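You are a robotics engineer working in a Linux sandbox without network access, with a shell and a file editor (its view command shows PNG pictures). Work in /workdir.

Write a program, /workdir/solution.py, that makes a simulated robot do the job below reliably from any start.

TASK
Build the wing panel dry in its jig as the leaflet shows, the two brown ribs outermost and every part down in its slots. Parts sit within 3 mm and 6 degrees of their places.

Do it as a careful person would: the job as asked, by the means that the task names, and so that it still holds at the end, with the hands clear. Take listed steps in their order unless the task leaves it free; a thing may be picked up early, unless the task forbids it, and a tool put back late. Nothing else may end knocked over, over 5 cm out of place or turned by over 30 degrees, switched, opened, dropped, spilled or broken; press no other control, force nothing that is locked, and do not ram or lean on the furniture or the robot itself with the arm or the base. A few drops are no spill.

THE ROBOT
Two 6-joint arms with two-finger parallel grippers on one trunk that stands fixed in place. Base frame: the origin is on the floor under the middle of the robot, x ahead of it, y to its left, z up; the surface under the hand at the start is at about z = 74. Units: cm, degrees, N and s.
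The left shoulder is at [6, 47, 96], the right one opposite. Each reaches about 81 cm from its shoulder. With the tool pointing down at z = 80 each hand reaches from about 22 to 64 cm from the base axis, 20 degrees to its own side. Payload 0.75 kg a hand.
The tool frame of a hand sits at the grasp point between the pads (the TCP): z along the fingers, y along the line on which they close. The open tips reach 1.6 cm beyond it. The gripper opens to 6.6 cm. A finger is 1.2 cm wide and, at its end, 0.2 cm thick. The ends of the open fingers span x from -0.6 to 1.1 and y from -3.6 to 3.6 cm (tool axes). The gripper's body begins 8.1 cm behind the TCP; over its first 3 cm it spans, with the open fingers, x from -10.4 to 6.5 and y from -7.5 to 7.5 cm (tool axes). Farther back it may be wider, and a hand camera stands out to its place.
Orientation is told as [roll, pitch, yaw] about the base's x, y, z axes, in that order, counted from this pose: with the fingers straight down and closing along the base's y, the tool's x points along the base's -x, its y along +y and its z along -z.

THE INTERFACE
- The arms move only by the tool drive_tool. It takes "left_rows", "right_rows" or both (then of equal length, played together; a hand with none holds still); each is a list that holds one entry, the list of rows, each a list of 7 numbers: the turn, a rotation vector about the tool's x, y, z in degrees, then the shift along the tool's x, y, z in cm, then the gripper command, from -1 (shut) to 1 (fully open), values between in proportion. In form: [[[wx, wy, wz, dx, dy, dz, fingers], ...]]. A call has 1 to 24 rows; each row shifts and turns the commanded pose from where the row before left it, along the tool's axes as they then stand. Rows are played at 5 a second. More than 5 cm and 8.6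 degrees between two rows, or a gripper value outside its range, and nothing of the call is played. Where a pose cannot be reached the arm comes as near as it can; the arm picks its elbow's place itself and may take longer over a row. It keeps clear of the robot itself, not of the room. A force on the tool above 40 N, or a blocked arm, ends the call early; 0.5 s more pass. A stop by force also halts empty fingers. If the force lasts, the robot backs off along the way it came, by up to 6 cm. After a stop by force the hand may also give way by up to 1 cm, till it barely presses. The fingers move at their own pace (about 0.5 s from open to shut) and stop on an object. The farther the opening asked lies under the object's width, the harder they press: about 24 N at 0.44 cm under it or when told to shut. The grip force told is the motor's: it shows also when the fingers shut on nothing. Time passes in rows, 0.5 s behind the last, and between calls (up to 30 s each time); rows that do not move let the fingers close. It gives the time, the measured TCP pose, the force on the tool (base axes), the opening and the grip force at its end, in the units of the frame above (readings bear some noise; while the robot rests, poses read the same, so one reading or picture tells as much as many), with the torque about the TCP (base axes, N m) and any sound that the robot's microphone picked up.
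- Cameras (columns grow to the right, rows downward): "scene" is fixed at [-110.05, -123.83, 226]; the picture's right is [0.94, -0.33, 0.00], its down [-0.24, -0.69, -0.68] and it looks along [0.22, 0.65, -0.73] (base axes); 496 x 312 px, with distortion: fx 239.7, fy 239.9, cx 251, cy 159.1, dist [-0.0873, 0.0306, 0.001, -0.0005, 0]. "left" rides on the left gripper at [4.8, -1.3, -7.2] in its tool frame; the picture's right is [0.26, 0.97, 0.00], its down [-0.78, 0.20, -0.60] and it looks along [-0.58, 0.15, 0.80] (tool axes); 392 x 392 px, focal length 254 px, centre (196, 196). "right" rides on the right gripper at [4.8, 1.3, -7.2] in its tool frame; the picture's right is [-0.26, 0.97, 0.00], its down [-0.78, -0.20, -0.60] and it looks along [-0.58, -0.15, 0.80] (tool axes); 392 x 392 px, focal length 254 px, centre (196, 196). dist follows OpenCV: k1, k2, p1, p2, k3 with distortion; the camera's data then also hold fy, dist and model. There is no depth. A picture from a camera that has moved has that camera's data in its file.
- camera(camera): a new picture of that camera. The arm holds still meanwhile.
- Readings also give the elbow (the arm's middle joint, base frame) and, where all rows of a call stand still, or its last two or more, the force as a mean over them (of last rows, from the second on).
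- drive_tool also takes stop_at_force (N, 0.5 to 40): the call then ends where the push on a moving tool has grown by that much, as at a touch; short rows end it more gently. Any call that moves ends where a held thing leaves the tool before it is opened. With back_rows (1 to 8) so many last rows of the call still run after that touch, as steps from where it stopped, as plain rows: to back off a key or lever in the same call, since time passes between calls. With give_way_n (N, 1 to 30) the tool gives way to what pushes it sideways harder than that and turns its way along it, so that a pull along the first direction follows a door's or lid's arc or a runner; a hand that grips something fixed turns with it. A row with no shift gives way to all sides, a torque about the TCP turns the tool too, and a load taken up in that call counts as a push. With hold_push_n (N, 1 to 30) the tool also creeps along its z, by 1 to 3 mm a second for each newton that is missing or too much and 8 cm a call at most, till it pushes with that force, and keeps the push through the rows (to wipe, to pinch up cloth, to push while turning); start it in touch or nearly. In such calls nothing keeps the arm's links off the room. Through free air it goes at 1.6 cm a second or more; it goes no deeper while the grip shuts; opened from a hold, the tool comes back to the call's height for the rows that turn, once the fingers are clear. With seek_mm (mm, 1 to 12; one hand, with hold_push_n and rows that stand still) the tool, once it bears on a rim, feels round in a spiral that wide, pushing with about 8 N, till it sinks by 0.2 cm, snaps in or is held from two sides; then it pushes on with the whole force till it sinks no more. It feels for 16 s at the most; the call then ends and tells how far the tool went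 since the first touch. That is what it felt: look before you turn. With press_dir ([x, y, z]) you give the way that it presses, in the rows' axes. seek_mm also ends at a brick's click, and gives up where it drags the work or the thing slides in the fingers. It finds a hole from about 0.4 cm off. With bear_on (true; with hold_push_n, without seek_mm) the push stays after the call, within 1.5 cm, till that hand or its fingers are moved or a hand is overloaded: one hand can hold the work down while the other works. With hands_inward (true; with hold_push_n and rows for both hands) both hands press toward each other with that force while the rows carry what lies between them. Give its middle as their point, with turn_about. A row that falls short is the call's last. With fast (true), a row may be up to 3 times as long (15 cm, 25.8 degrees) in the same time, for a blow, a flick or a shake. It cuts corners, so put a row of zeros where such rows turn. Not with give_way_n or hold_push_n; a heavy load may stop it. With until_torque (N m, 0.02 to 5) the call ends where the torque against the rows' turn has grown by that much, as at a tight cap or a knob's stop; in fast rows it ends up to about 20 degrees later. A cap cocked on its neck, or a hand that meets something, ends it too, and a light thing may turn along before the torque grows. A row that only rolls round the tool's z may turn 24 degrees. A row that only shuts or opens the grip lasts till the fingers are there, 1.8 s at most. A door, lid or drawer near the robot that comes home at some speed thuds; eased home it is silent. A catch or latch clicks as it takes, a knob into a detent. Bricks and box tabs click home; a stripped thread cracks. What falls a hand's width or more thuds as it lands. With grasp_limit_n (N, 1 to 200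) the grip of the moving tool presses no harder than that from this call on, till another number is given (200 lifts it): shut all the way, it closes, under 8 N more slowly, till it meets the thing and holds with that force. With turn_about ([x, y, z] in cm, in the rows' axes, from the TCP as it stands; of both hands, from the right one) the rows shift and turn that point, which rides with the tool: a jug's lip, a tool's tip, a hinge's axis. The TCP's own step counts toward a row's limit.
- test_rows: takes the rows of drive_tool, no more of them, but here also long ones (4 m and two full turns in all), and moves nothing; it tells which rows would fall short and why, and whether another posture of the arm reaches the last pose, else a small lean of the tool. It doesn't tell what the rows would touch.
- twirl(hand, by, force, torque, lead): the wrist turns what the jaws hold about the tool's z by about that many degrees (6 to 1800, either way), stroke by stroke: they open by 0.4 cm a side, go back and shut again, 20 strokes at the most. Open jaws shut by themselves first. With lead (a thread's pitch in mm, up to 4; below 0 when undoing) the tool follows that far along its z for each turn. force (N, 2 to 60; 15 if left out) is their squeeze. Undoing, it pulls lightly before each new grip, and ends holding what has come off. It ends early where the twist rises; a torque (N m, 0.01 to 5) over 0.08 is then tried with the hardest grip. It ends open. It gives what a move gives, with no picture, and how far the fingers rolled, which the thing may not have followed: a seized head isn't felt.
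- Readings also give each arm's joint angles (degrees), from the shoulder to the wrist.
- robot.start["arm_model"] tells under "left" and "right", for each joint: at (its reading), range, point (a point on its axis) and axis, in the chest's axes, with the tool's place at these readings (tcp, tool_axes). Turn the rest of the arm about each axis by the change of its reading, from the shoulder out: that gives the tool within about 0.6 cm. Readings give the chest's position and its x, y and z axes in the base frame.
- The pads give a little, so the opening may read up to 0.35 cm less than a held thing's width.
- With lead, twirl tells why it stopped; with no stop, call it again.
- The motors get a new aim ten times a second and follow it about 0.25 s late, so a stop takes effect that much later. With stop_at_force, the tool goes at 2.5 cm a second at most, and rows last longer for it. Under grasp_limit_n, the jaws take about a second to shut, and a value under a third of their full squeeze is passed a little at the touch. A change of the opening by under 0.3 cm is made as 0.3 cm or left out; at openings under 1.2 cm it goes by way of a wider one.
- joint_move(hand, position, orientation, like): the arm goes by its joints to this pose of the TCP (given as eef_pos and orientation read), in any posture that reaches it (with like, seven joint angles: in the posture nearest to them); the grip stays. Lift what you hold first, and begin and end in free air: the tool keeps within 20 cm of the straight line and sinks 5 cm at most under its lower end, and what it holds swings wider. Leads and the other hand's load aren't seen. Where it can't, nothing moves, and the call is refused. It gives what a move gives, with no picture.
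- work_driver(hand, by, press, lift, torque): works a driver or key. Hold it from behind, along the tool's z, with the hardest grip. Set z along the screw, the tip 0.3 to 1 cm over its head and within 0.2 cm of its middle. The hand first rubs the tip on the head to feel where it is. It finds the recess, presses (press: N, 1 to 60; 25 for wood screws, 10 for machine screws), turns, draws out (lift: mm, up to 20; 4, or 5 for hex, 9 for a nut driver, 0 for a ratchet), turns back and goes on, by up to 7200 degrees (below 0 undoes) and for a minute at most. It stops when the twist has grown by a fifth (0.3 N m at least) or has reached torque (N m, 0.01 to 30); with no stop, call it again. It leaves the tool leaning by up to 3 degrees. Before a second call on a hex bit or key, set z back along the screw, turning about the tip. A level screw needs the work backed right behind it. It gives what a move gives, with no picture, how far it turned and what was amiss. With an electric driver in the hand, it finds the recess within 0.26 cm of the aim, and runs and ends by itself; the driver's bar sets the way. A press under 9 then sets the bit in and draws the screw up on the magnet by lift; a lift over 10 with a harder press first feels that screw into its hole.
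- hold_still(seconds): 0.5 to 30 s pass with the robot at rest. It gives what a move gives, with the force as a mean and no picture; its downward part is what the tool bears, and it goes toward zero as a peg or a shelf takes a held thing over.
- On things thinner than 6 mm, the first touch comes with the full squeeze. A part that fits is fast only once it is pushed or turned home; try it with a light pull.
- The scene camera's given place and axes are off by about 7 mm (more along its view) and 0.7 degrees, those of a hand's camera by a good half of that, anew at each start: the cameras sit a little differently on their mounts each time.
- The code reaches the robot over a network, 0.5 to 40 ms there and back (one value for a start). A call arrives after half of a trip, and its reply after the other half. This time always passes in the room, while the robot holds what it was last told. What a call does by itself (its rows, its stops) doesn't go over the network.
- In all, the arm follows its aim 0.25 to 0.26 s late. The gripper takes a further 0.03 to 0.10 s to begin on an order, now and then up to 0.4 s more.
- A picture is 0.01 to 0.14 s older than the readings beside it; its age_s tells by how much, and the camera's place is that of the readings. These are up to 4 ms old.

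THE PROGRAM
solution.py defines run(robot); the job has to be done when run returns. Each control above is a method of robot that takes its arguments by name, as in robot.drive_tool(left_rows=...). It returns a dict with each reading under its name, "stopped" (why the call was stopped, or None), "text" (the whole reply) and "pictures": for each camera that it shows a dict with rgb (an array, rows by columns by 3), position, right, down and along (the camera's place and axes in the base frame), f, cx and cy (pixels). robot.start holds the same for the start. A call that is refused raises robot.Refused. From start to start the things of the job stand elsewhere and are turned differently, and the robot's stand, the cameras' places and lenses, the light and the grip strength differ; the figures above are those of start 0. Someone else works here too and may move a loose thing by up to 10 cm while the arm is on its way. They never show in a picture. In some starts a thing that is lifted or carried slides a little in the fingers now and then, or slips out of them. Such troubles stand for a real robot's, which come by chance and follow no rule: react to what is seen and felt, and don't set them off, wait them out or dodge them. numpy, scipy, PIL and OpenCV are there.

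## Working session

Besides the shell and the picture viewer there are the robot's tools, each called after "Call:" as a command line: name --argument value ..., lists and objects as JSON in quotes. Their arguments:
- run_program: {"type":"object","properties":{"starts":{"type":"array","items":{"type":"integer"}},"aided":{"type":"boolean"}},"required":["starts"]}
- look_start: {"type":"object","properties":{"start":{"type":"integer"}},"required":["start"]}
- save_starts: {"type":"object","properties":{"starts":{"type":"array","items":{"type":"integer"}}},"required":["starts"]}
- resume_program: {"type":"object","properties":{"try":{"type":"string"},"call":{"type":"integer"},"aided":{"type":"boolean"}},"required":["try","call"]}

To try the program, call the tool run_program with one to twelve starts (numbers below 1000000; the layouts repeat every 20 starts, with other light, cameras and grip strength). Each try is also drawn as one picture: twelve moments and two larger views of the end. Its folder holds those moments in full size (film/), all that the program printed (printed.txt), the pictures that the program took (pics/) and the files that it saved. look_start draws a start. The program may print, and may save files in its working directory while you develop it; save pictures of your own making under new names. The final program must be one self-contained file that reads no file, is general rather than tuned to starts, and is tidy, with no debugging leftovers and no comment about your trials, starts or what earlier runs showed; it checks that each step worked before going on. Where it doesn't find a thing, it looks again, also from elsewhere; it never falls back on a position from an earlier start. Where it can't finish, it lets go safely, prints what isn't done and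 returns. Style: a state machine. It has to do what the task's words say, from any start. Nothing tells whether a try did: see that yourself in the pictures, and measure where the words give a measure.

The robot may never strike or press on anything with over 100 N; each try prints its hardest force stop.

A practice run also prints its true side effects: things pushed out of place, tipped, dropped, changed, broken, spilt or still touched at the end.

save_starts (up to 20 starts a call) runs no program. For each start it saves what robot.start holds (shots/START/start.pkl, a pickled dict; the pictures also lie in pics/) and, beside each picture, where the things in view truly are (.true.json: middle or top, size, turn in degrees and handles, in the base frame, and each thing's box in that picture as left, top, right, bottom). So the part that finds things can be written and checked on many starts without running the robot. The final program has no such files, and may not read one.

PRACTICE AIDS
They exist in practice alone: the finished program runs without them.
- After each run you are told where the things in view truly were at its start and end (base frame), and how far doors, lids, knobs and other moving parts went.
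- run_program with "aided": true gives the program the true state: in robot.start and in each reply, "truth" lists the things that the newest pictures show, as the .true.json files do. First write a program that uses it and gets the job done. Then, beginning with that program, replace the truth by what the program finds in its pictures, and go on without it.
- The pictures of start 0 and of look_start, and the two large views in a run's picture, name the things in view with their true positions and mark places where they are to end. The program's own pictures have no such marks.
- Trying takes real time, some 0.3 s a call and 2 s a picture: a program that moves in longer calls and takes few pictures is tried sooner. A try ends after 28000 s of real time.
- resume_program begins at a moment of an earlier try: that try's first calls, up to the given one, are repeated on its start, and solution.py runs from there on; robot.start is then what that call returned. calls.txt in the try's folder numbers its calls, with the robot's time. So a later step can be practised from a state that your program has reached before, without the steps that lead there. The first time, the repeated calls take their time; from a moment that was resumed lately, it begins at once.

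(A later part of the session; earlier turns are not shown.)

```bash
cd /workdir; cat src/60_bench.py
```

```text
# ---------------------------------------------------------------- the bench

KIT = {"spar holder": 1, "rib holder": 1, "strip holder": 1, "trailing edge": 1, "leading edge": 1,
       "main spar": 1, "rear spar": 1, "carbon tube": 1, "stringer": 1, "foam rib": 5,
       "end rib": 2, "servo mount": 2}
SLOTS = {"spar holder": [(("main spar", "rear spar"), shift(2, 0, 0.58)),
                         (("rear spar", "main spar"), shift(-2, 0, 0.58))],
         "rib holder": [(("foam rib", "end rib"), shift(0, 3.5 * k, 0.58)) for k in range(-3, 4)],
         "strip holder": [(("carbon tube",), shift(8.2, 0, 1.4)),
                          (("stringer",), shift(4.2, 0, 1.4)),
                          (("leading edge",), shift(-0.55, 0, 1.4)),
                          (("trailing edge",), shift(-6.8, 0, 1.4))]}
FREE_ENDED = ("carbon tube", "stringer")
REVERSIBLE = ("main spar", "rear spar", *FREE_ENDED)
STRIPS = (*REVERSIBLE, "leading edge", "trailing edge")
HALF_TURN = turn("z", 180)
UPRIGHT = [np.eye(4)]
WORK_AREA = np.array([(32, -40), (68, 24)])
SURE, LIKELY, FAINT = 0.3, 0.24, 0.16


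class Thing:
    def __init__(self, kind, pose):
        self.kind, self.shape, self.pose = kind, SHAPES[kind], pose
        self.length = norm(self.shape.high - self.shape.low)
        self.seat, self.examined = None, False
        self.presses = self.rests = self.doubts = 0

    @property
    def middle(self):
        return apply(self.pose, self.shape.centre)


def filled(holder):
    """A holder as one shape with the parts that it is made for."""
    shape = Shape().include(SHAPES[holder], np.eye(4))
    for kinds, slot in SLOTS[holder]:
        if kinds[0] != "trailing edge":
            shape.include(SHAPES[kinds[0]], slot)
    return shape.finish()


def showing(backdrops, shape, pose, count=3):
    """The backdrops that show the most of a shape."""
    points = apply(pose, shape.outline(2.0))

    def worth(backdrop):
        seen = apply(inverse(backdrop.camera), points)
        x, y = np.round(project(seen)).astype(int).T
        inside = (x >= 0) & (x < SIZE) & (y >= 0) & (y < SIZE)
        return (~backdrop.hidden[y[inside], x[inside]] / norm(seen[inside])).sum()

    return [b for b in sorted(backdrops, key=worth, reverse=True)[:count] if worth(b) > 0]


def strength(result):
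    return (result.score - 0.2) * result.count ** 0.5


def is_match(result, score=LIKELY):
    return result.score > score and result.count > 30


def best_fit(shape, guesses, doubt, backdrops, radius):
    results = [fit(shape, guess, doubt, showing(backdrops, shape, guess), radius) for guess in guesses]
    return max(results, key=strength, default=Fit(None, 0, 0, None))


def tumbled(kind, tilted):
    """The ways in which a part may lie after a fall: rolled about its length, and maybe tilted."""
    shape = SHAPES[kind]
    size = shape.high - shape.low
    along, across = "xy" if size[0] > size[1] else "yx"
    last_roll = {"carbon tube": 0, "stringer": 90, "main spar": 180, "rear spar": 180}.get(kind, 330)
    rises = (0, -2.8, 2.8, -5.6, 5.6) if tilted else (0,)
    turns = [turn(across, np.degrees(rise / size.max())) @ turn(along, roll) @ shift(*-shape.centre)
             for rise in rises for roll in range(0, last_roll + 1, 30)]
    return [shift(z=-apply(turned, shape.vertices)[:, 2].min()) @ turned for turned in turns]


def about_middle(shape, frames):
    return shift(*shape.centre) @ frames @ shift(*-shape.centre)


def most_upright(kind, pose):
    """Of the poses in which a part looks the same, the one that is nearest to upright."""
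    rolls = {"carbon tube": np.arange(360), "stringer": [0, 180]}.get(kind, [0])
    poses = pose @ about_middle(SHAPES[kind], turn("y", rolls))
    return poses[poses[:, 2, 2].argmax()]


class Bench:
    """What is known of the things on the table."""

    def __init__(self, calibration):
        self.calibration, self.things, self.fallen = calibration, [], set()
        self.bare, self.clutter = np.zeros(Relief.CELLS, np.float32), 3.5
        self.leaflet_x = 11.0  # right behind the jig, unless it is seen to stand farther back

    def area(self):
        """The part of the table, around the jig, where the kit may be."""
        x, y = self.calibration.jig()[:2, 3]
        return np.array([(x - 26, y - 54), (x + 18, y + 51)])

    def origin(self):
        """The frame on which the table and the leaflet depend: the jig's, or while that is being
        searched for, the middle of the area before the robot."""
        if self.calibration.sightings:
            return self.calibration.jig()
        return shift(*WORK_AREA.mean(0), TABLE_Z)

    def items(self, *left_out):
        items = [(SHAPES["jig"], self.calibration.jig())] if self.calibration.sightings else []
        return items + [(thing.shape, thing.pose) for thing in self.things if thing not in left_out]

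    def relief(self, *left_out):
        return Relief(self.items(*left_out), self.origin() @ shift(self.leaflet_x), self.clutter)

    def backdrops(self, pictures, *left_out):
        items = [(table_shape(self.leaflet_x), self.origin()), *self.items(*left_out)]
        return [Drawing(picture, items + picture.intruders) for picture in pictures]

    def behind_jig(self, picture):
        """The backdrop for a camera that may be off so far that the jig seems sunk in the table."""
        table = (table_shape(self.leaflet_x), self.origin() @ shift(z=-6))
        return [Drawing(picture, [table, *self.items()[1:], *picture.intruders])]

    def on_jig(self, points):
        local = apply(inverse(self.calibration.jig()), points)
        return (np.abs(local[..., :2]) < SHAPES["jig"].high[:2]).all(-1)

    def missing(self, kind):
        return KIT[kind] - sum(thing.kind == kind for thing in self.things)

    def free_slots(self, part):
        """The poses, either way round, that a part would have in its empty places in the holders."""
        poses = [holder.pose @ slot for holder in self.things
                 for kinds, slot in SLOTS.get(holder.kind, ()) if part.kind == kinds[0]]
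        others = [thing for thing in self.things if thing is not part and thing.kind not in SLOTS]
        poses = [pose for pose in poses
                 if all(norm(other.middle - apply(pose, part.shape.centre)) > 2.5 for other in others)]
        return np.reshape([(pose, pose @ HALF_TURN) for pose in poses], (-1, 4, 4))

    def find_jig(self, picture):
        """Searches one picture for the jig, with a camera that is still off by some degrees."""
        shape, doubt = SHAPES["jig"], spread(1.5, 1.5, 1.5, 3, 3, 3)
        guesses = search(shape, UPRIGHT, self.backdrops([picture]), [0], WORK_AREA, 16, 36)
        guesses = [guess for guess in guesses if abs(heading(guess)) < 45]
        backdrops = self.behind_jig(picture)
        best = best_fit(shape, guesses[:6], doubt, backdrops, 30)
        if best.count:
            best = best_fit(shape, best.pose @ shift(y=np.arange(-10, 11, 5)), doubt, backdrops, 20)
        if best.score < SURE or best.count < 200:
            return False
        self.calibration.guess_jig(best.pose)
        self.calibration.learn(picture.hand, picture.joints, inverse(picture.camera) @ best.pose,
                               best.covariance)
        return True

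    def learn_from(self, picture):
        """Improves the calibration by the jig in a picture; tells whether that showed it."""
        calibration, backdrops = self.calibration, self.behind_jig(picture)
        doubt = calibration.doubt(picture.hand, picture.joints)
        radius = 40 if calibration.count(picture.hand) < 3 else 16
        best = Fit(None, 0, 0, None)
        for widening in (1, 2, 4)[:3 if radius == 40 else 1]:
            result = fit(SHAPES["jig"], calibration.jig(), doubt * widening + spread(*[0.2] * 6),
                         backdrops, radius)
            best = max(best, result, key=strength)
            if best.score > 0.5:
                break
        if best.score < SURE or best.count < 150:
            return False
        best = fit(SHAPES["jig"], best.pose, spread(2, 2, 2, 5, 5, 5), backdrops)
        calibration.learn(picture.hand, picture.joints, inverse(picture.camera) @ best.pose,
                          best.covariance)
        return True

    def register(self, picture):
        """Corrects the camera's place for this one picture, if that shows enough of the jig."""
        doubt = 4 * self.calibration.doubt(picture.hand, picture.joints)
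        result = fit(SHAPES["jig"], self.origin(), doubt, self.behind_jig(picture))
        if result.score > SURE and result.count > 150:
            true_camera = self.origin() @ inverse(result.pose) @ picture.camera
            picture.correction = inverse(picture.camera) @ true_camera
        return picture

    def contents(self, holder):
        """The parts that stand in a holder."""
        return [thing for thing in self.things for _, slot in SLOTS.get(holder.kind, ())
                if thing is not holder and norm((thing.pose - holder.pose @ slot)[:3, 3]) < 0.6]

    def review(self, pictures, area):
        """Checks the loose things against new pictures, and searches the area for missing ones."""
        if self.fallen:
            self.measure_leaflet()
        for thing in sorted([thing for thing in self.things if thing.seat is None],
                            key=lambda thing: thing.kind in SLOTS):
            result = best_fit(thing.shape, [thing.pose], spread(0.2, 0.2, 0.1, 0.5, 0.5, 0.5),
                              self.backdrops(pictures, thing), 0)
            if result.count > 60 and result.score + 0.05 * len(self.contents(thing)) < LIKELY:
                self.things.remove(thing)
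        for kind in KIT:
            find = self.find_holder if kind in SLOTS else self.find_part
            while self.missing(kind) and find(kind, pictures, area):
                pass
        self.map_bare_table(pictures)

    def add(self, kind, result):
        """Takes a match as a new thing, if it is a sure one and no other thing is in its place."""
        thing = Thing(kind, result.pose)
        peers = [other for other in self.things if (other.kind in SLOTS) == (kind in SLOTS)]
        if not is_match(result, SURE) or any(norm(peer.middle - thing.middle) < 1.0 for peer in peers):
            return None
        thing.examined = kind not in STRIPS and kind not in self.fallen
        self.things.append(thing)
        return thing

    def find_holder(self, kind, pictures, area):
        backdrops, doubt = self.backdrops(pictures), spread(0.4, 0.6, 0.05, 0.1, 0.1, 2)
        for shape in (filled(kind), SHAPES[kind]):
            guesses = search(shape, UPRIGHT, backdrops, [0], area, 6)
            result = best_fit(shape, guesses, doubt, backdrops, 12)
            if result.score < 0.7 * SURE:
                continue
            pitch = 5 if kind == "spar holder" else 3.5
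            result = best_fit(shape, result.pose @ shift(y=[-pitch, 0, pitch]), doubt, backdrops, 8)
            holder = Thing(kind, result.pose)
            self.things.append(holder)
            parts = self.find_in_slots(holder, pictures)
            self.things.remove(holder)
            result = best_fit(holder.shape, [holder.pose], doubt / 9, self.backdrops(pictures), 0)
            if self.add(kind, result._replace(score=result.score + 0.05 * len(parts))):
                return True
        return False

    def find_in_slots(self, holder, pictures):
        """Finds out which part, if any, stands in each place where a holder is meant to have one."""
        slots = [(kinds, Thing(kinds[0], holder.pose @ slot)) for kinds, slot in SLOTS[holder.kind]]
        slots = [(kinds, stand_in) for kinds, stand_in in slots
                 if all(norm(thing.middle - stand_in.middle) > 1 for thing in self.things
                        if thing is not holder)]
        self.things += [stand_in for _, stand_in in slots]
        doubt, parts = spread(0.1, 0.1, 0.05, 0.3, 0.3, 0.3), []
        for kinds, stand_in in slots:
            self.things.remove(stand_in)
            backdrops = showing(self.backdrops(pictures), stand_in.shape, stand_in.pose)
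            guesses = [stand_in.pose, stand_in.pose @ HALF_TURN]
            results = {kind: best_fit(SHAPES[kind], guesses, doubt, backdrops, 0) for kind in kinds}
            kind = max(kinds, key=lambda kind: strength(results[kind]))
            if results[kind].count and sum(part.kind == kind for part in parts) < KIT[kind]:
                parts += filter(None, [self.add(kind, results[kind])])
        return parts

    def match_standing(self, kind, backdrops, area, hints):
        shape = SHAPES[kind]
        doubt = spread(0.4, 0.8, 0.4, 2, 8, 60 / norm(shape.high - shape.low))
        guesses = search(shape, UPRIGHT, backdrops, [0, 0.6, 1.4], area, 6, 6.0)
        result = best_fit(shape, [*hints, *guesses], doubt, backdrops, 12)
        if not result.count:
            return result
        unrolled = result.pose @ turn("y", np.degrees(np.arcsin(result.pose[2, 0])))
        results = [best_fit(shape, [guess], doubt, backdrops, 12)
                   for guess in (unrolled, unrolled @ HALF_TURN)]
        return max([result, *results],
                   key=lambda result: strength(result) * result.pose[2, 2] ** 4 if result.count else 0)

    def match_fallen(self, kind, backdrops, area):
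        """In a small area the part may also lie on top of other things."""
        shape, small = SHAPES[kind], np.ptp(area, axis=0).max() < 45
        size = shape.high - shape.low
        doubt = carried(spread(0.5, 0.5, 0.5, *np.where(size == size.max(), 12, 80 / size.max())),
                        adjoint(shift(*shape.centre)))
        heights = np.arange(0, 5.0 if small else 1.5, 0.7)
        results = [best_fit(shape, [guess], doubt, backdrops, 14)
                   for guess in search(shape, tumbled(kind, small), backdrops, heights, area, 24, 6.0)]
        flips = about_middle(shape, from_twist(180 * np.eye(6)[[3, 4, 5]]))
        guesses = [guess for result in sorted(results, key=strength)[-3:] if result.count
                   for guess in (result.pose, *result.pose @ flips)]
        return best_fit(shape, guesses, doubt / 2, backdrops, 10)

    def match(self, kind, backdrops, area, hints=()):
        """The best match of a part within an area, whichever way round it is."""
        result = self.match_standing(kind, backdrops, area, hints)
        if kind in self.fallen:
            fallen = self.match_fallen(kind, backdrops, area)
            if strength(fallen) > 1.1 * strength(result):
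                result = fallen
        if not is_match(result):
            return result
        if kind in STRIPS:
            result = find_ends(SHAPES[kind], result, backdrops)
        return result._replace(pose=most_upright(kind, result.pose))

    def find_part(self, kind, pictures, area):
        result = self.match(kind, self.backdrops(pictures), area)
        return result.count and self.add(kind, result)

    def map_bare_table(self, pictures):
        """Marks where the pictures show nothing but the table top."""
        x, y = Relief.centres()
        points = np.stack(np.broadcast_arrays(x, y, TABLE_Z), -1)
        votes = np.zeros(Relief.CELLS, np.float32)
        for backdrop in self.backdrops(pictures):
            pixels, free = in_sight(backdrop, points)
            vote = 0.5 - misfit(true_tones(backdrop)[0] - tone(np.float32(COLOURS["table"])))
            votes += free * sample(np.float32(vote) * ~backdrop.hidden * (backdrop.face <= 1), pixels)
        self.bare = np.where(votes == 0, self.bare, votes)

    def measure_leaflet(self):
        """The leaflet stands behind the last line along the jig on which the table is bare."""
        xs, ys = np.arange(self.leaflet_x, 24, 0.5), np.arange(-24, 24, 0.5)
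        lines = np.stack(np.broadcast_arrays(xs[:, None], ys, 0), -1)
        votes = Relief.under(self.bare, apply(self.origin(), lines))
        bare = ((votes > 0).mean(1) > 0.5) & ((votes < 0).mean(1) < 0.1)
        self.leaflet_x = (xs[bare] - 1).max(initial=self.leaflet_x)
```

```bash
cd /workdir; sed -n 1,330p src/90_builder.py
```

```text
# ---------------------------------------------------------------- the state machine

TIP_POINT = FINGERTIP[None, :3, 3]


def grid(xs, ys, z, step):
    x, y = np.meshgrid(np.arange(xs[0], xs[1] + 0.1, step), np.arange(ys[0], ys[1] + 0.1, step))
    return np.c_[x.ravel(), y.ravel(), np.full(x.size, z)]


def seat_pose(thing, seat):
    """The pose in a seat that is nearest to the part's own."""
    turned = thing.kind in REVERSIBLE and thing.pose[:3, 1] @ seat[:3, 1] < 0
    return seat @ HALF_TURN if turned else seat


def seat_error(thing, seat):
    """How far a part's corners lie from where they belong. As no part can sink below its seat,
    that counts for nothing; a shift that nothing stops counts more."""
    corners = thing.shape.vertices
    if thing.kind == "carbon tube":
        corners = corners * [0, 1, 0] + thing.shape.centre
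    errors = (apply(thing.pose, corners) - apply(seat_pose(thing, seat), corners)) @ seat[:3, :3]
    errors[:, 2] -= min(errors[:, 2].mean(), 0)
    return np.abs(errors * [1, 1.55 if thing.kind in FREE_ENDED else 1, 1]).max()


def way_out(tool):
    """The direction, along the faces of the fingers, that is nearest to straight up."""
    direction = np.cross(tool[:3, 1], np.cross([0, 0, 1], tool[:3, 1]))
    return direction / norm(direction)


def is_gripped(grip):
    return max(grip.width - 0.35, 0.06) < grip.arm.width < grip.width + 0.3


class Builder:
    """Each state is a method that returns the next state.

    At first:       start > find_jig > calibrate > survey > choose
    For each part:  (examine >) approach > pick > carry > aim > insert > release > inspect > choose
    At last:        check > finish > report

    A part that one grip cannot seat goes by hold_out > take_over, or by a resting place.
    One that sits wrong leads to scrutinise and press, one that is missing to survey, and a
    stopped move to recover. Too many troubles in a row lead to give_up.
    """

    PATIENCE, TOLERANCE, NEARLY = 12, 0.3, 1.1

    def __init__(self, robot):
        self.calibration = Calibration()
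        self.bench = Bench(self.calibration)
        self.arms = {hand: Arm(robot, hand, self.calibration) for hand in HANDS}
        self.step = self.plan = self.thing = self.target = self.seat = None
        self.grip = self.next_grip = self.pressure = self.interrupted = self.reason = None
        self.held, self.areas, self.troubles, self.insertions = False, [], 0, 0

    def run(self):
        state = self.start
        while state:
            try:
                state = state()
            except (Interrupted, ValueError) as interruption:  # a move stopped, or a fit broke down
                if state != self.recover:
                    self.interrupted = state
                state = self.trouble(str(interruption), self.recover)

    # Moving

    def other(self, arm):
        return self.arms["left" if arm.hand == "right" else "right"]

    def holds(self, arm):
        return self.held and arm is self.grip.arm

    def load_points(self, arm, step=1.5):
        """Points on the part in the hand, in the tool's axes."""
        if not self.holds(arm):
            return np.zeros((0, 3))
        return apply(inverse(self.grip.frame), self.thing.shape.outline(step))

    def moving_points(self, arm):
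        """Points on the hand and its part, which may slide and tilt between the fingers."""
        load = self.load_points(arm)
        sagged = load + np.outer(0.4 + 0.11 * norm(load - TIP_POINT), [0, 0, 1])
        return np.r_[hand_points(arm.opening), load, sagged]

    def obstacle(self, arm):
        other = self.other(arm)
        return np.r_[arm_points(other, other.joints), apply(other.tool, self.load_points(other))]

    def relief(self):
        return self.bench.relief(self.thing if self.held else None)

    def resting_joints(self, arm):
        return arm.solve(shift(34, 56 * SIDE[arm.hand], 102) @ DOWN)

    def travel(self, arm, joints):
        path = route(arm, joints, self.relief(), self.moving_points(arm), self.obstacle(arm))
        if path is None:
            raise Interrupted("there is no free way")
        arm.follow(path)

    def park(self, arm):
        if np.abs(arm.joints - self.resting_joints(arm)).max() > 10:
            self.travel(arm, self.resting_joints(arm))

    def above(self, arm, tool):
        """The frame over a place of work from which the hand is free to travel, if within reach."""
        gap = self.relief().travel_gap(tool, self.moving_points(arm))
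        tools = shift(z=np.linspace(np.clip(0.7 - gap, 2.5, 8), 2.5, 12)) @ tool
        return tools[np.minimum(joint_room(arm.solve(tools)), 0).argmax()]

    def go_above(self, arm, tool):
        self.park(self.other(arm))
        self.travel(arm, arm.solve(self.above(arm, tool)))

    def close_on(self, grip, play, outward, room):
        """Comes at the part against the outward direction and shuts the fingers on it. They
        touch down where the room under them is small. Gives the grip as it came about."""
        arm, tool = grip.arm, self.thing.pose @ grip.frame
        tips = apply(FINGERTIP, [[0, -2, 0], [0, 2, 0]])
        corners = apply(self.thing.pose, self.thing.shape.vertices) - apply(tool, TIP_POINT)
        ready = shift(*outward * min((corners @ outward).max() + 0.5, 3.5)) @ tool
        arm.grip(grip.width + play)
        arm.line(ready)
        arm.settle(ready, tips, min(0.15, play / 5))
        if room < 0.35:
            arm.line(shift(z=-room - 0.25) @ tool, pace=0.6, touching=True)
        else:
            arm.line(tool, pace=0.6)
            arm.settle(tool, tips, 0.1, 3)
        arm.grip(0)
        if not is_gripped(grip):
            raise Interrupted(f"the fingers missed the {self.thing.kind}")
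        along_pads = twist_between(tool, arm.tool) * [1, 0, 1, 0, 1, 0]
        return grip._replace(frame=grip.frame @ from_twist(along_pads))

    def lower(self, goal, allowance):
        """Lowers the part to a frame, and feels about for the way if it stays too high."""
        arm, thing = self.grip.arm, self.thing
        about = (shift(*apply(goal @ inverse(self.grip.frame), thing.shape.centre))
                 @ turn("z", heading(self.calibration.jig())))
        sway = [1, thing.kind not in FREE_ENDED, 0, 0, 0, np.degrees(1 / max(thing.length / 2, 6))]
        ways = np.zeros((6, 6))
        ways[:, [0, 1, 5]] = (1, 1, 0), (-1, -1, 0), (1, -1, 0), (-1, 1, 0), (0, 0, 1), (0, 0, -1)
        arm.line(goal, pace=0.6, touching=True)
        if arm.miss(goal, TIP_POINT)[0, 2] < allowance:
            return True
        for aside in from_twist(np.concatenate([ways * sway * reach for reach in (0.15, 0.25, 0.35)])):
            arm.line(about @ aside @ inverse(about) @ goal, pace=0.3, touching=True)
            if arm.miss(goal, TIP_POINT)[0, 2] < allowance:
                arm.line(goal, pace=0.3, touching=True)
                return True
        return False

    # Seeing

    def picture(self, arm):
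        picture, other = arm.picture(), self.other(arm)
        picture.intruders = hand_items(other.tool, other.width)
        return picture

    def look(self, arm, points, distances, worth):
        """Takes a picture from where it is worth most, and tells how well it shows each point."""
        relief, obstacle = self.relief(), self.obstacle(arm)
        arm.opening = FULL_OPENING
        joints, shown = viewpoints(arm, points, distances, relief, obstacle)
        if len(joints):
            values = worth(joints, shown) * (1 - np.abs(joints - arm.joints).max(1) / 1500)
            for k in np.argsort(-values)[:8]:
                path = route(arm, joints[k], relief, hand_points(FULL_OPENING), obstacle)
                if path is not None:
                    arm.follow(path)
                    return self.picture(arm), shown[k]
        raise Interrupted("there is no place to look from")

    def look_at_part(self, arm, distances):
        """A picture of the whole of the part at work, with both its ends."""
        points = apply(self.thing.pose, self.thing.shape.outline(2.5))
        ends = norm(points - self.thing.middle) > 0.4 * self.thing.length
        return self.look(arm, points, distances,
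                         lambda _, shown: shown.mean(1) + shown[:, ends].min(1))[0]

    def witness(self):
        """A picture of the part at work from the other hand, if that can get to see it."""
        try:
            return [self.bench.register(self.look_at_part(self.other(self.grip.arm), (16, 42)))]
        except Interrupted:
            return []

    def locate(self, pictures, guesses, near, far, sliding=False, rises=(-np.inf, np.inf)):
        """Fits the part at work near the first guess; more freely only if that fits clearly better
        and its rise is within bounds. Near and far are each a covariance and the pixels to search."""
        shape, backdrops = self.thing.shape, self.bench.backdrops(pictures, self.thing)
        results = [best_fit(shape, guesses[:1], near[0], backdrops, radius) for radius in (0, near[1])]
        best = max(results, key=lambda result: result.score)
        free = best_fit(shape, guesses, far[0], backdrops, far[1])
        if free.score > 1.1 * best.score + 0.01:
            rise = apply(free.pose, shape.centre)[2] - apply(guesses[0], shape.centre)[2]
            best = free if rises[0] < rise < rises[1] else best
        return find_ends(shape, best, backdrops) if sliding and is_match(best) else best

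    def sight(self, grip):
        """Measures the part from the hand that is about to grip it; tells whether it is there.
        At a second try a faint match will do, if it is right where the part was found."""
        spot = grip.frame @ FINGERTIP
        to_part = adjoint(spot)
        result = self.locate([self.picture(grip.arm)], [self.thing.pose],
                             (carried(spread(0.25, 0.25, 0.15, 1, 1, 1), to_part), 18),
                             (carried(spread(0.6, 0.6, 0.2, 3, 2, 3), to_part), 36))
        there = is_match(result, max(SURE - 0.03 * self.troubles, LIKELY))
        if self.troubles and not there and is_match(result, FAINT):
            there = norm((result.pose - self.thing.pose) @ spot[:, 3]) < 0.35
        if there:
            self.thing.pose = result.pose
        return there

    def measure_grip(self, witnessed):
        """Measures how the part lies in the fingers; tells whether that worked."""
        arm, frame, width = self.grip
        if not is_gripped(self.grip):
            raise Interrupted(f"the {self.thing.kind} has left the fingers")
        self.thing.pose = arm.tool @ inverse(frame)
        pictures = [self.picture(arm)] + (self.witness() if witnessed else [])
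        to_part, roll = adjoint(frame @ FINGERTIP), 4 if width > 2.5 or self.target is None else 0.8
        result = self.locate(pictures, [self.thing.pose],
                             (carried(spread(0.2, 0.04, 0.2, roll, 2, 0.4), to_part), 25),
                             (carried(spread(0.9, 0.05, 0.6, 2 * roll, 9, 0.4), to_part), 50),
                             self.thing.kind in STRIPS and len(pictures) > 1)
        if is_match(result):
            self.thing.pose = result.pose
            self.grip = self.grip._replace(frame=inverse(result.pose) @ arm.tool)
        return is_match(result)

    def see_put_down(self, pictures):
        """Finds the part at work near its destination; tells whether it is there."""
        thing, place = self.thing, self.destination()
        result = self.locate(pictures, [place, thing.pose],
                             (spread(0.15, 0.15, 0.15, 1, 1, 0.7), 10),
                             (spread(0.4, 0.5, 0.7, 5, 6, 2), 25),
                             thing.kind in FREE_ENDED, (-0.35, 0.4 if self.seat is None else np.inf))
        if is_match(result):
            self.thing.pose = result.pose
        return is_match(result)

    # Keeping track

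    def free_seats(self, step):
        return [seat for seat in step.seats
                if all(thing.seat is not seat for thing in self.bench.things)]

    def destination(self):
        if self.seat is None:
            return self.target
        return seat_pose(self.thing, self.calibration.jig() @ self.seat)

    def is_in_place(self):
        return self.seat is None or seat_error(self.thing, self.destination()) < self.TOLERANCE

    def is_covered(self):
        """Whether the part at work lies under others that are seated."""
        return any(thing.seat is not None and LAYER.get(thing.kind, 2) > LAYER.get(self.thing.kind, 2)
                   for thing in self.bench.things)

    def accept(self):
        """Books the part at work as being where it was to go."""
        if self.seat is not None:
            self.thing.seat, self.troubles = self.seat, 0
            self.bench.fallen.discard(self.thing.kind)
            return self.choose
        self.thing.rests += 1
        if self.insertions >= 4 or self.thing.rests > 3:
            return self.trouble(f"the {self.thing.kind} did not go into its slots", self.choose)
        return self.choose

    def trouble(self, reason, state):
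        """Goes on with the state, unless too much has gone wrong since a part was last seated."""
        self.troubles, self.reason = self.troubles + 1, reason
        if self.troubles > self.PATIENCE + 6:
            return self.set_down if self.held and self.troubles < self.PATIENCE + 10 else self.report
        return self.give_up if self.troubles > self.PATIENCE and state != self.recover else state

    def lose(self, fallen):
        """Forgets where the part at work is, and has it searched for around there."""
        if self.thing in self.bench.things:
            self.bench.things.remove(self.thing)
        if fallen:
            self.bench.fallen.add(self.thing.kind)
        self.areas = [np.clip(self.thing.middle[:2] + [[-reach], [reach]], *self.bench.area())
                      for reach in (13, 21)]
        return self.trouble(f"the {self.thing.kind} is not where it was", self.survey)

    # States

    def start(self):
        for arm in self.arms.values():
            arm.jump(self.resting_joints(arm))
        return self.find_jig

    def find_jig(self):
        """Looks for the jig from one place after another."""
        self.calibration.forget()
        points = grid((42, 64), (-38, 22), TABLE_Z, 5)
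        unseen = np.ones(len(points))
        for _ in range(5):
            picture, shown = self.look(self.arms["right"], points, (35, 50), lambda _, s: s @ unseen)
            if self.bench.find_jig(picture):
                return self.calibrate
            unseen *= 1 - 0.7 * shown
        return self.trouble("the jig was not found", self.find_jig)

    def calibrate(self):
        """Has each hand see the jig from the places that tell the most about its errors."""
        spots = grid((-10, 10), (-18, 18), RAIL_Z, 4)
        ends = np.abs(spots[:, 1]) > 11
        for hand, arm in self.arms.items():
            def worth(joints, shown):
                news = (np.linalg.slogdet(self.calibration.doubt(hand, joints))[1]
                        - np.linalg.slogdet(self.calibration.picture_noise(hand, joints))[1])
                return news * np.minimum(1, shown[:, ends].mean(1) / 0.35) ** 2

            for _ in range(12):
                if self.calibration.count(hand) < 7:
                    points = apply(self.calibration.jig(), spots)
                    self.bench.learn_from(self.look(arm, points, (18, 32), worth)[0])
```

```bash
cd /workdir; sed -n 330,604p src/90_builder.py
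```

```text
                    self.bench.learn_from(self.look(arm, points, (18, 32), worth)[0])
            self.park(arm)
            if self.calibration.count(hand) < 6:
                return self.trouble("the jig was not seen often enough", self.find_jig)
        return self.survey

    def survey(self):
        """Looks around the place where a part went missing, else over the whole table."""
        everywhere = not self.areas
        area = self.bench.area() if everywhere else self.areas.pop(0)
        points = grid(*area.T, TABLE_Z + 1, 4)
        if self.plan is None:
            points = points[~self.bench.on_jig(points)]
        need, pictures = np.full(len(points), 1.6 if everywhere else 2.4), []
        for hand, arm in self.arms.items():
            mine = points[:, 1] * SIDE[hand] > -1
            for _ in range(5 if everywhere else 3):
                if need[mine].sum() < 0.15 * len(points):
                    break
                self.park(self.other(arm))
                picture, shown = self.look(arm, points[mine], (22, 36),
                                           lambda _, shown: np.minimum(shown, need[mine]).sum(1))
                need[mine] = np.maximum(need[mine] - shown, 0)
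                pictures.append(picture)
        self.bench.review(pictures, area)
        return self.choose

    def choose(self):
        """Takes up the leaflet's next step with the part that is easiest to bring."""
        self.step = next((step for step in STEPS if self.free_seats(step)), None)
        if self.step is None:
            return self.check
        kind, free_seats = self.step.kind, self.free_seats(self.step)
        loose = [thing for thing in self.bench.things if thing.kind == kind and thing.seat is None]
        if len(loose) < len(free_seats) and self.troubles < 4 or not loose:
            if self.troubles > 1:
                self.bench.fallen.add(kind)
            return self.trouble(f"a {kind} was not found", self.survey)
        in_the_way = [thing for thing in loose if self.bench.on_jig(thing.middle)]
        plans = (Plan(thing, free_seats, list(self.arms.values()), self.bench, 0.7 * self.troubles)
                 for thing in in_the_way or loose)
        self.plan = min(plans, key=lambda plan: plan.cost)
        self.thing, self.grip, self.areas = self.plan.thing, self.plan.grip, []
        if not np.isfinite(self.plan.cost):
            return self.lose(False)
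        return self.approach if self.thing.examined else self.examine

    def examine(self):
        """Sees a long or fallen part whole, to be sure of its ends and of how it lies."""
        arm, thing = self.grip.arm, self.thing
        self.park(self.other(arm))
        views = 3 if thing.kind in self.bench.fallen else 2
        pictures = [self.look_at_part(arm, (18, 30)) for _ in range(views)]
        reach = min(0.4 * thing.length, 11)
        result = self.bench.match(thing.kind, self.bench.backdrops(pictures, thing),
                                  thing.middle[:2] + [[-reach], [reach]], [thing.pose])
        if not is_match(result, SURE):
            return self.lose(False)
        thing.pose, thing.examined = result.pose, True
        return self.choose

    def approach(self):
        """Brings the hand over the part and makes sure that it is still there."""
        self.grip.arm.opening = FULL_OPENING
        self.go_above(self.grip.arm, self.thing.pose @ self.grip.frame)
        return self.pick if self.sight(self.grip) else self.lose(False)

    def pick(self):
        """Grips the part and lifts it out."""
        arm, tool = self.grip.arm, self.thing.pose @ self.grip.frame
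        relief = self.bench.relief(self.thing)
        room = relief.gap(relief.exact, tool, both_fingers(FINGER_POINTS, self.grip.width + PUT_PLAY))
        self.grip = self.close_on(self.grip, self.plan.play, way_out(tool), room)
        self.held, self.insertions, self.thing.presses = True, 0, 0
        arm.line(self.above(arm, arm.tool), touching=True)
        return self.carry

    def carry(self):
        """Brings the part over its seat, or over a resting place."""
        seating = self.insertions < 4 and self.troubles <= self.PATIENCE
        self.target, self.seat = self.plan.destination(self.grip, seating)
        if self.target is None:
            return self.hold_out
        self.go_above(self.grip.arm, self.target @ self.grip.frame)
        return self.aim

    def hold_out(self):
        """Brings the part to where the other hand can take it."""
        arm = self.grip.arm
        self.insertions += 1
        pose, self.next_grip = self.plan.meeting(self.grip)
        self.park(self.other(arm))
        self.travel(arm, arm.solve(pose @ self.grip.frame))
        if not self.measure_grip(True):
            return self.carry
        moved = np.abs(twist_between(pose, self.thing.pose)) > [0.7] * 3 + [8] * 3
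        return self.carry if moved.any() else self.take_over

    def take_over(self):
        """Grips the part with the other hand; only then the first lets go."""
        giving, (arm, frame, _) = self.grip, self.next_grip
        arm.opening = FULL_OPENING
        self.travel(arm, arm.solve(self.thing.pose @ frame @ shift(z=-STANDOFF)))
        if not self.sight(self.next_grip):
            return self.carry
        outward = -(self.thing.pose @ frame)[:3, 2]
        self.grip = self.close_on(self.next_grip, HANDOVER_PLAY, outward, np.inf)
        self.insertions = 0
        giving.arm.grip(giving.width + PICK_PLAY)
        giving.arm.line(giving.arm.tool @ shift(z=-STANDOFF))
        return self.carry

    def aim(self):
        """Measures the part in the fingers, and makes sure that its destination still holds."""
        if self.seat is None:
            self.measure_grip(False)
            return self.insert
        if self.measure_grip(True):
            target, seat = self.plan.destination(self.grip, True)
            if seat is self.seat and target[:3, 1] @ self.target[:3, 1] > 0:
                self.target = target
                return self.insert
        self.insertions += 1
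        return self.carry

    def insert(self):
        """Lowers the part stage by stage; lifts it again where it does not go down."""
        arm, tool = self.grip.arm, self.target @ self.grip.frame
        points, tailward = self.load_points(arm, 3.0), self.calibration.jig()[:3, 0]
        way_in = self.step.way_in if self.seat is not None else [(0, 1.3)]
        entry, *goals = [shift(*aside * tailward + [0, 0, height]) @ tool
                         for aside, height in [*way_in, (0, -0.3)]]
        arm.line(shift(z=0.5) @ entry)
        arm.settle(shift(z=0.5) @ entry, points, 0.15, 2)
        arm.line(entry, pace=0.6)
        arm.settle(entry, points, 0.1)
        for goal in goals:
            if not self.lower(goal, 0.65 if goal is goals[-1] else 0.35) and self.insertions < 6:
                self.insertions += 1
                arm.line(self.above(arm, tool), touching=True)
                return self.carry
        if self.seat is not None and self.thing.kind in FREE_ENDED:
            arm.settle(shift(z=arm.miss(tool, TIP_POINT)[0, 2]) @ tool, TIP_POINT, 0.07, 4)
        return self.release

    def release(self):
        """Opens the fingers a little and draws them out along the part."""
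        arm = self.grip.arm
        self.thing.pose, self.held = arm.tool @ inverse(self.grip.frame), False
        arm.grip(max(self.grip.width + 0.6, 1.3))
        clear = shift(*2 * way_out(arm.tool)) @ arm.tool
        arm.line(clear, self.above(arm, clear))
        return self.inspect if self.troubles <= self.PATIENCE else self.give_up

    def inspect(self):
        """Looks at the part from where the hands are."""
        self.grip.arm.grip(FULL_OPENING)
        arms = [self.grip.arm] if self.seat is None else self.arms.values()
        seen = self.see_put_down([self.bench.register(self.picture(arm)) for arm in arms])
        return self.accept() if seen and self.is_in_place() else self.scrutinise

    def scrutinise(self):
        """Takes a close look at a part that does not seem to be where it was put."""
        thing = self.thing
        arm = max(self.arms.values(), key=lambda arm: SIDE[arm.hand] * thing.middle[1])
        self.park(self.other(arm))
        pictures = [self.bench.register(self.look_at_part(arm, (14, 26))) for _ in range(3)]
        if not self.see_put_down(pictures):
            return self.accept() if self.is_covered() else self.lose(True)
        if self.is_in_place():
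            return self.accept()
        if thing.presses < 3 and seat_error(thing, self.destination()) < self.NEARLY:
            thing.presses += 1
            self.pressure = pressing(thing, self.destination(), list(self.arms.values()),
                                     self.bench.relief(thing))
            if self.pressure:
                return self.press
        return self.trouble(f"the {thing.kind} is not down in its slots",
                            self.give_up if self.is_covered() else self.choose)

    def press(self):
        """Sets the shut fingertips on a part, draws it to its seat and presses it down."""
        arm, tool, way = self.pressure
        self.grip, arm.opening = Grip(arm, None, 0.0), 0.0
        self.go_above(arm, tool)
        arm.line(shift(z=0.8) @ tool)
        arm.settle(shift(z=0.8) @ tool, TIP_POINT, 0.1)
        lead = np.array([0, 0, -0.3])
        arm.line(shift(*lead) @ tool, pace=0.6, touching=True)
        goal = shift(*way[:2]) @ tool
        for sinking in (0, 0, min(way[2], 0) - 0.1):
            pull = np.clip(-arm.miss(goal, TIP_POINT)[0, :2], -1.5, 1.5)
            pull = np.clip(lead[:2] + pull, way[:2] - 0.3, way[:2] + 0.3) - lead[:2]
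            leads = lead + np.linspace(0.2, 1, 5)[:, None] * np.r_[pull, sinking]
            arm.glide(arm.solve(shift(*leads.T) @ tool), touching=True)
            lead = leads[-1]
        arm.line(self.above(arm, arm.tool), touching=True)
        return self.scrutinise

    def check(self):
        """Looks the whole panel over for a part that has shifted since it was seated."""
        pictures, points = [], apply(self.calibration.jig(), grid((-10, 10), (-16, 16), 4, 4))
        for arm in self.arms.values():
            self.park(self.other(arm))
            need = np.ones(len(points))
            for _ in range(2):
                picture, shown = self.look(arm, points, (18, 30), lambda _, shown: shown @ need)
                need *= 1 - 0.8 * shown
                pictures.append(self.bench.register(picture))
        seated = [thing for thing in self.bench.things if thing.seat is not None and thing.doubts < 2]
        for thing in seated:
            self.thing, self.seat = thing, thing.seat
            if not (self.see_put_down(pictures) and self.is_in_place()):
                thing.seat, thing.doubts = None, thing.doubts + 1
                return self.scrutinise
        return self.finish

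    def recover(self):
        """Brings the hands apart and up into free air, and goes on by what they hold."""
        dropped = self.held and not is_gripped(self.grip)
        if dropped:
            self.thing.pose, self.held = self.grip.arm.tool @ inverse(self.grip.frame), False
        if (("force" in self.reason or "blocked" in self.reason) and self.interrupted
                not in (self.pick, self.take_over, self.insert, self.release, self.press)):
            self.bench.clutter = min(self.bench.clutter + 2, 12)
        for arm in sorted(self.arms.values(), key=self.holds):
            if not self.holds(arm):
                if arm.opening < FULL_OPENING:
                    arm.grip(min(max(arm.width + 0.8, 1.3), FULL_OPENING))
                if distance_to(self.obstacle(arm), arm.tool, self.moving_points(arm)) < 3:
                    arm.line(arm.tool @ shift(z=-STANDOFF), touching=True)
            if self.relief().travel_gap(arm.tool, self.moving_points(arm)) < 1.5:
                arm.line(self.above(arm, arm.tool), touching=True)
            if not arm.in_step:
                arm.jump(arm.slack())
        if self.held:
            return self.carry
        if self.troubles > self.PATIENCE:
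            return self.give_up
        if self.interrupted in (self.pick, self.carry, self.hold_out, self.take_over, self.aim,
                                self.insert):
            return self.lose(True)
        if self.interrupted in (self.release, self.press):
            return self.scrutinise
        return self.choose if self.interrupted in (self.examine, self.approach) else self.interrupted

    def give_up(self):
        """Has a part that is still held put down before the hands withdraw."""
        return self.carry if self.held else self.finish

    def set_down(self):
        """The last resort: lowers the part where it is, till it rests on something."""
        arm, relief = self.grip.arm, self.relief()
        height = relief.gap(relief.exact, arm.tool, np.r_[hand_points(0), self.load_points(arm, 0.5)])
        arm.line(shift(z=-height) @ arm.tool, touching=True)
        return self.release

    def finish(self):
        """Takes both hands clear of the work."""
        for arm in self.arms.values():
            arm.opening = FULL_OPENING
            self.park(arm)
        return self.report

    def report(self):
        left = [f"{step.kind} ({len(self.free_seats(step))})"
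                for step in STEPS if self.free_seats(step)]
        if left:
            print(f"Not done, since {self.reason}. Not in place: {', '.join(left)}.")
        else:
            print("The wing panel is built.")


def run(robot):
    Builder(robot).run()
```

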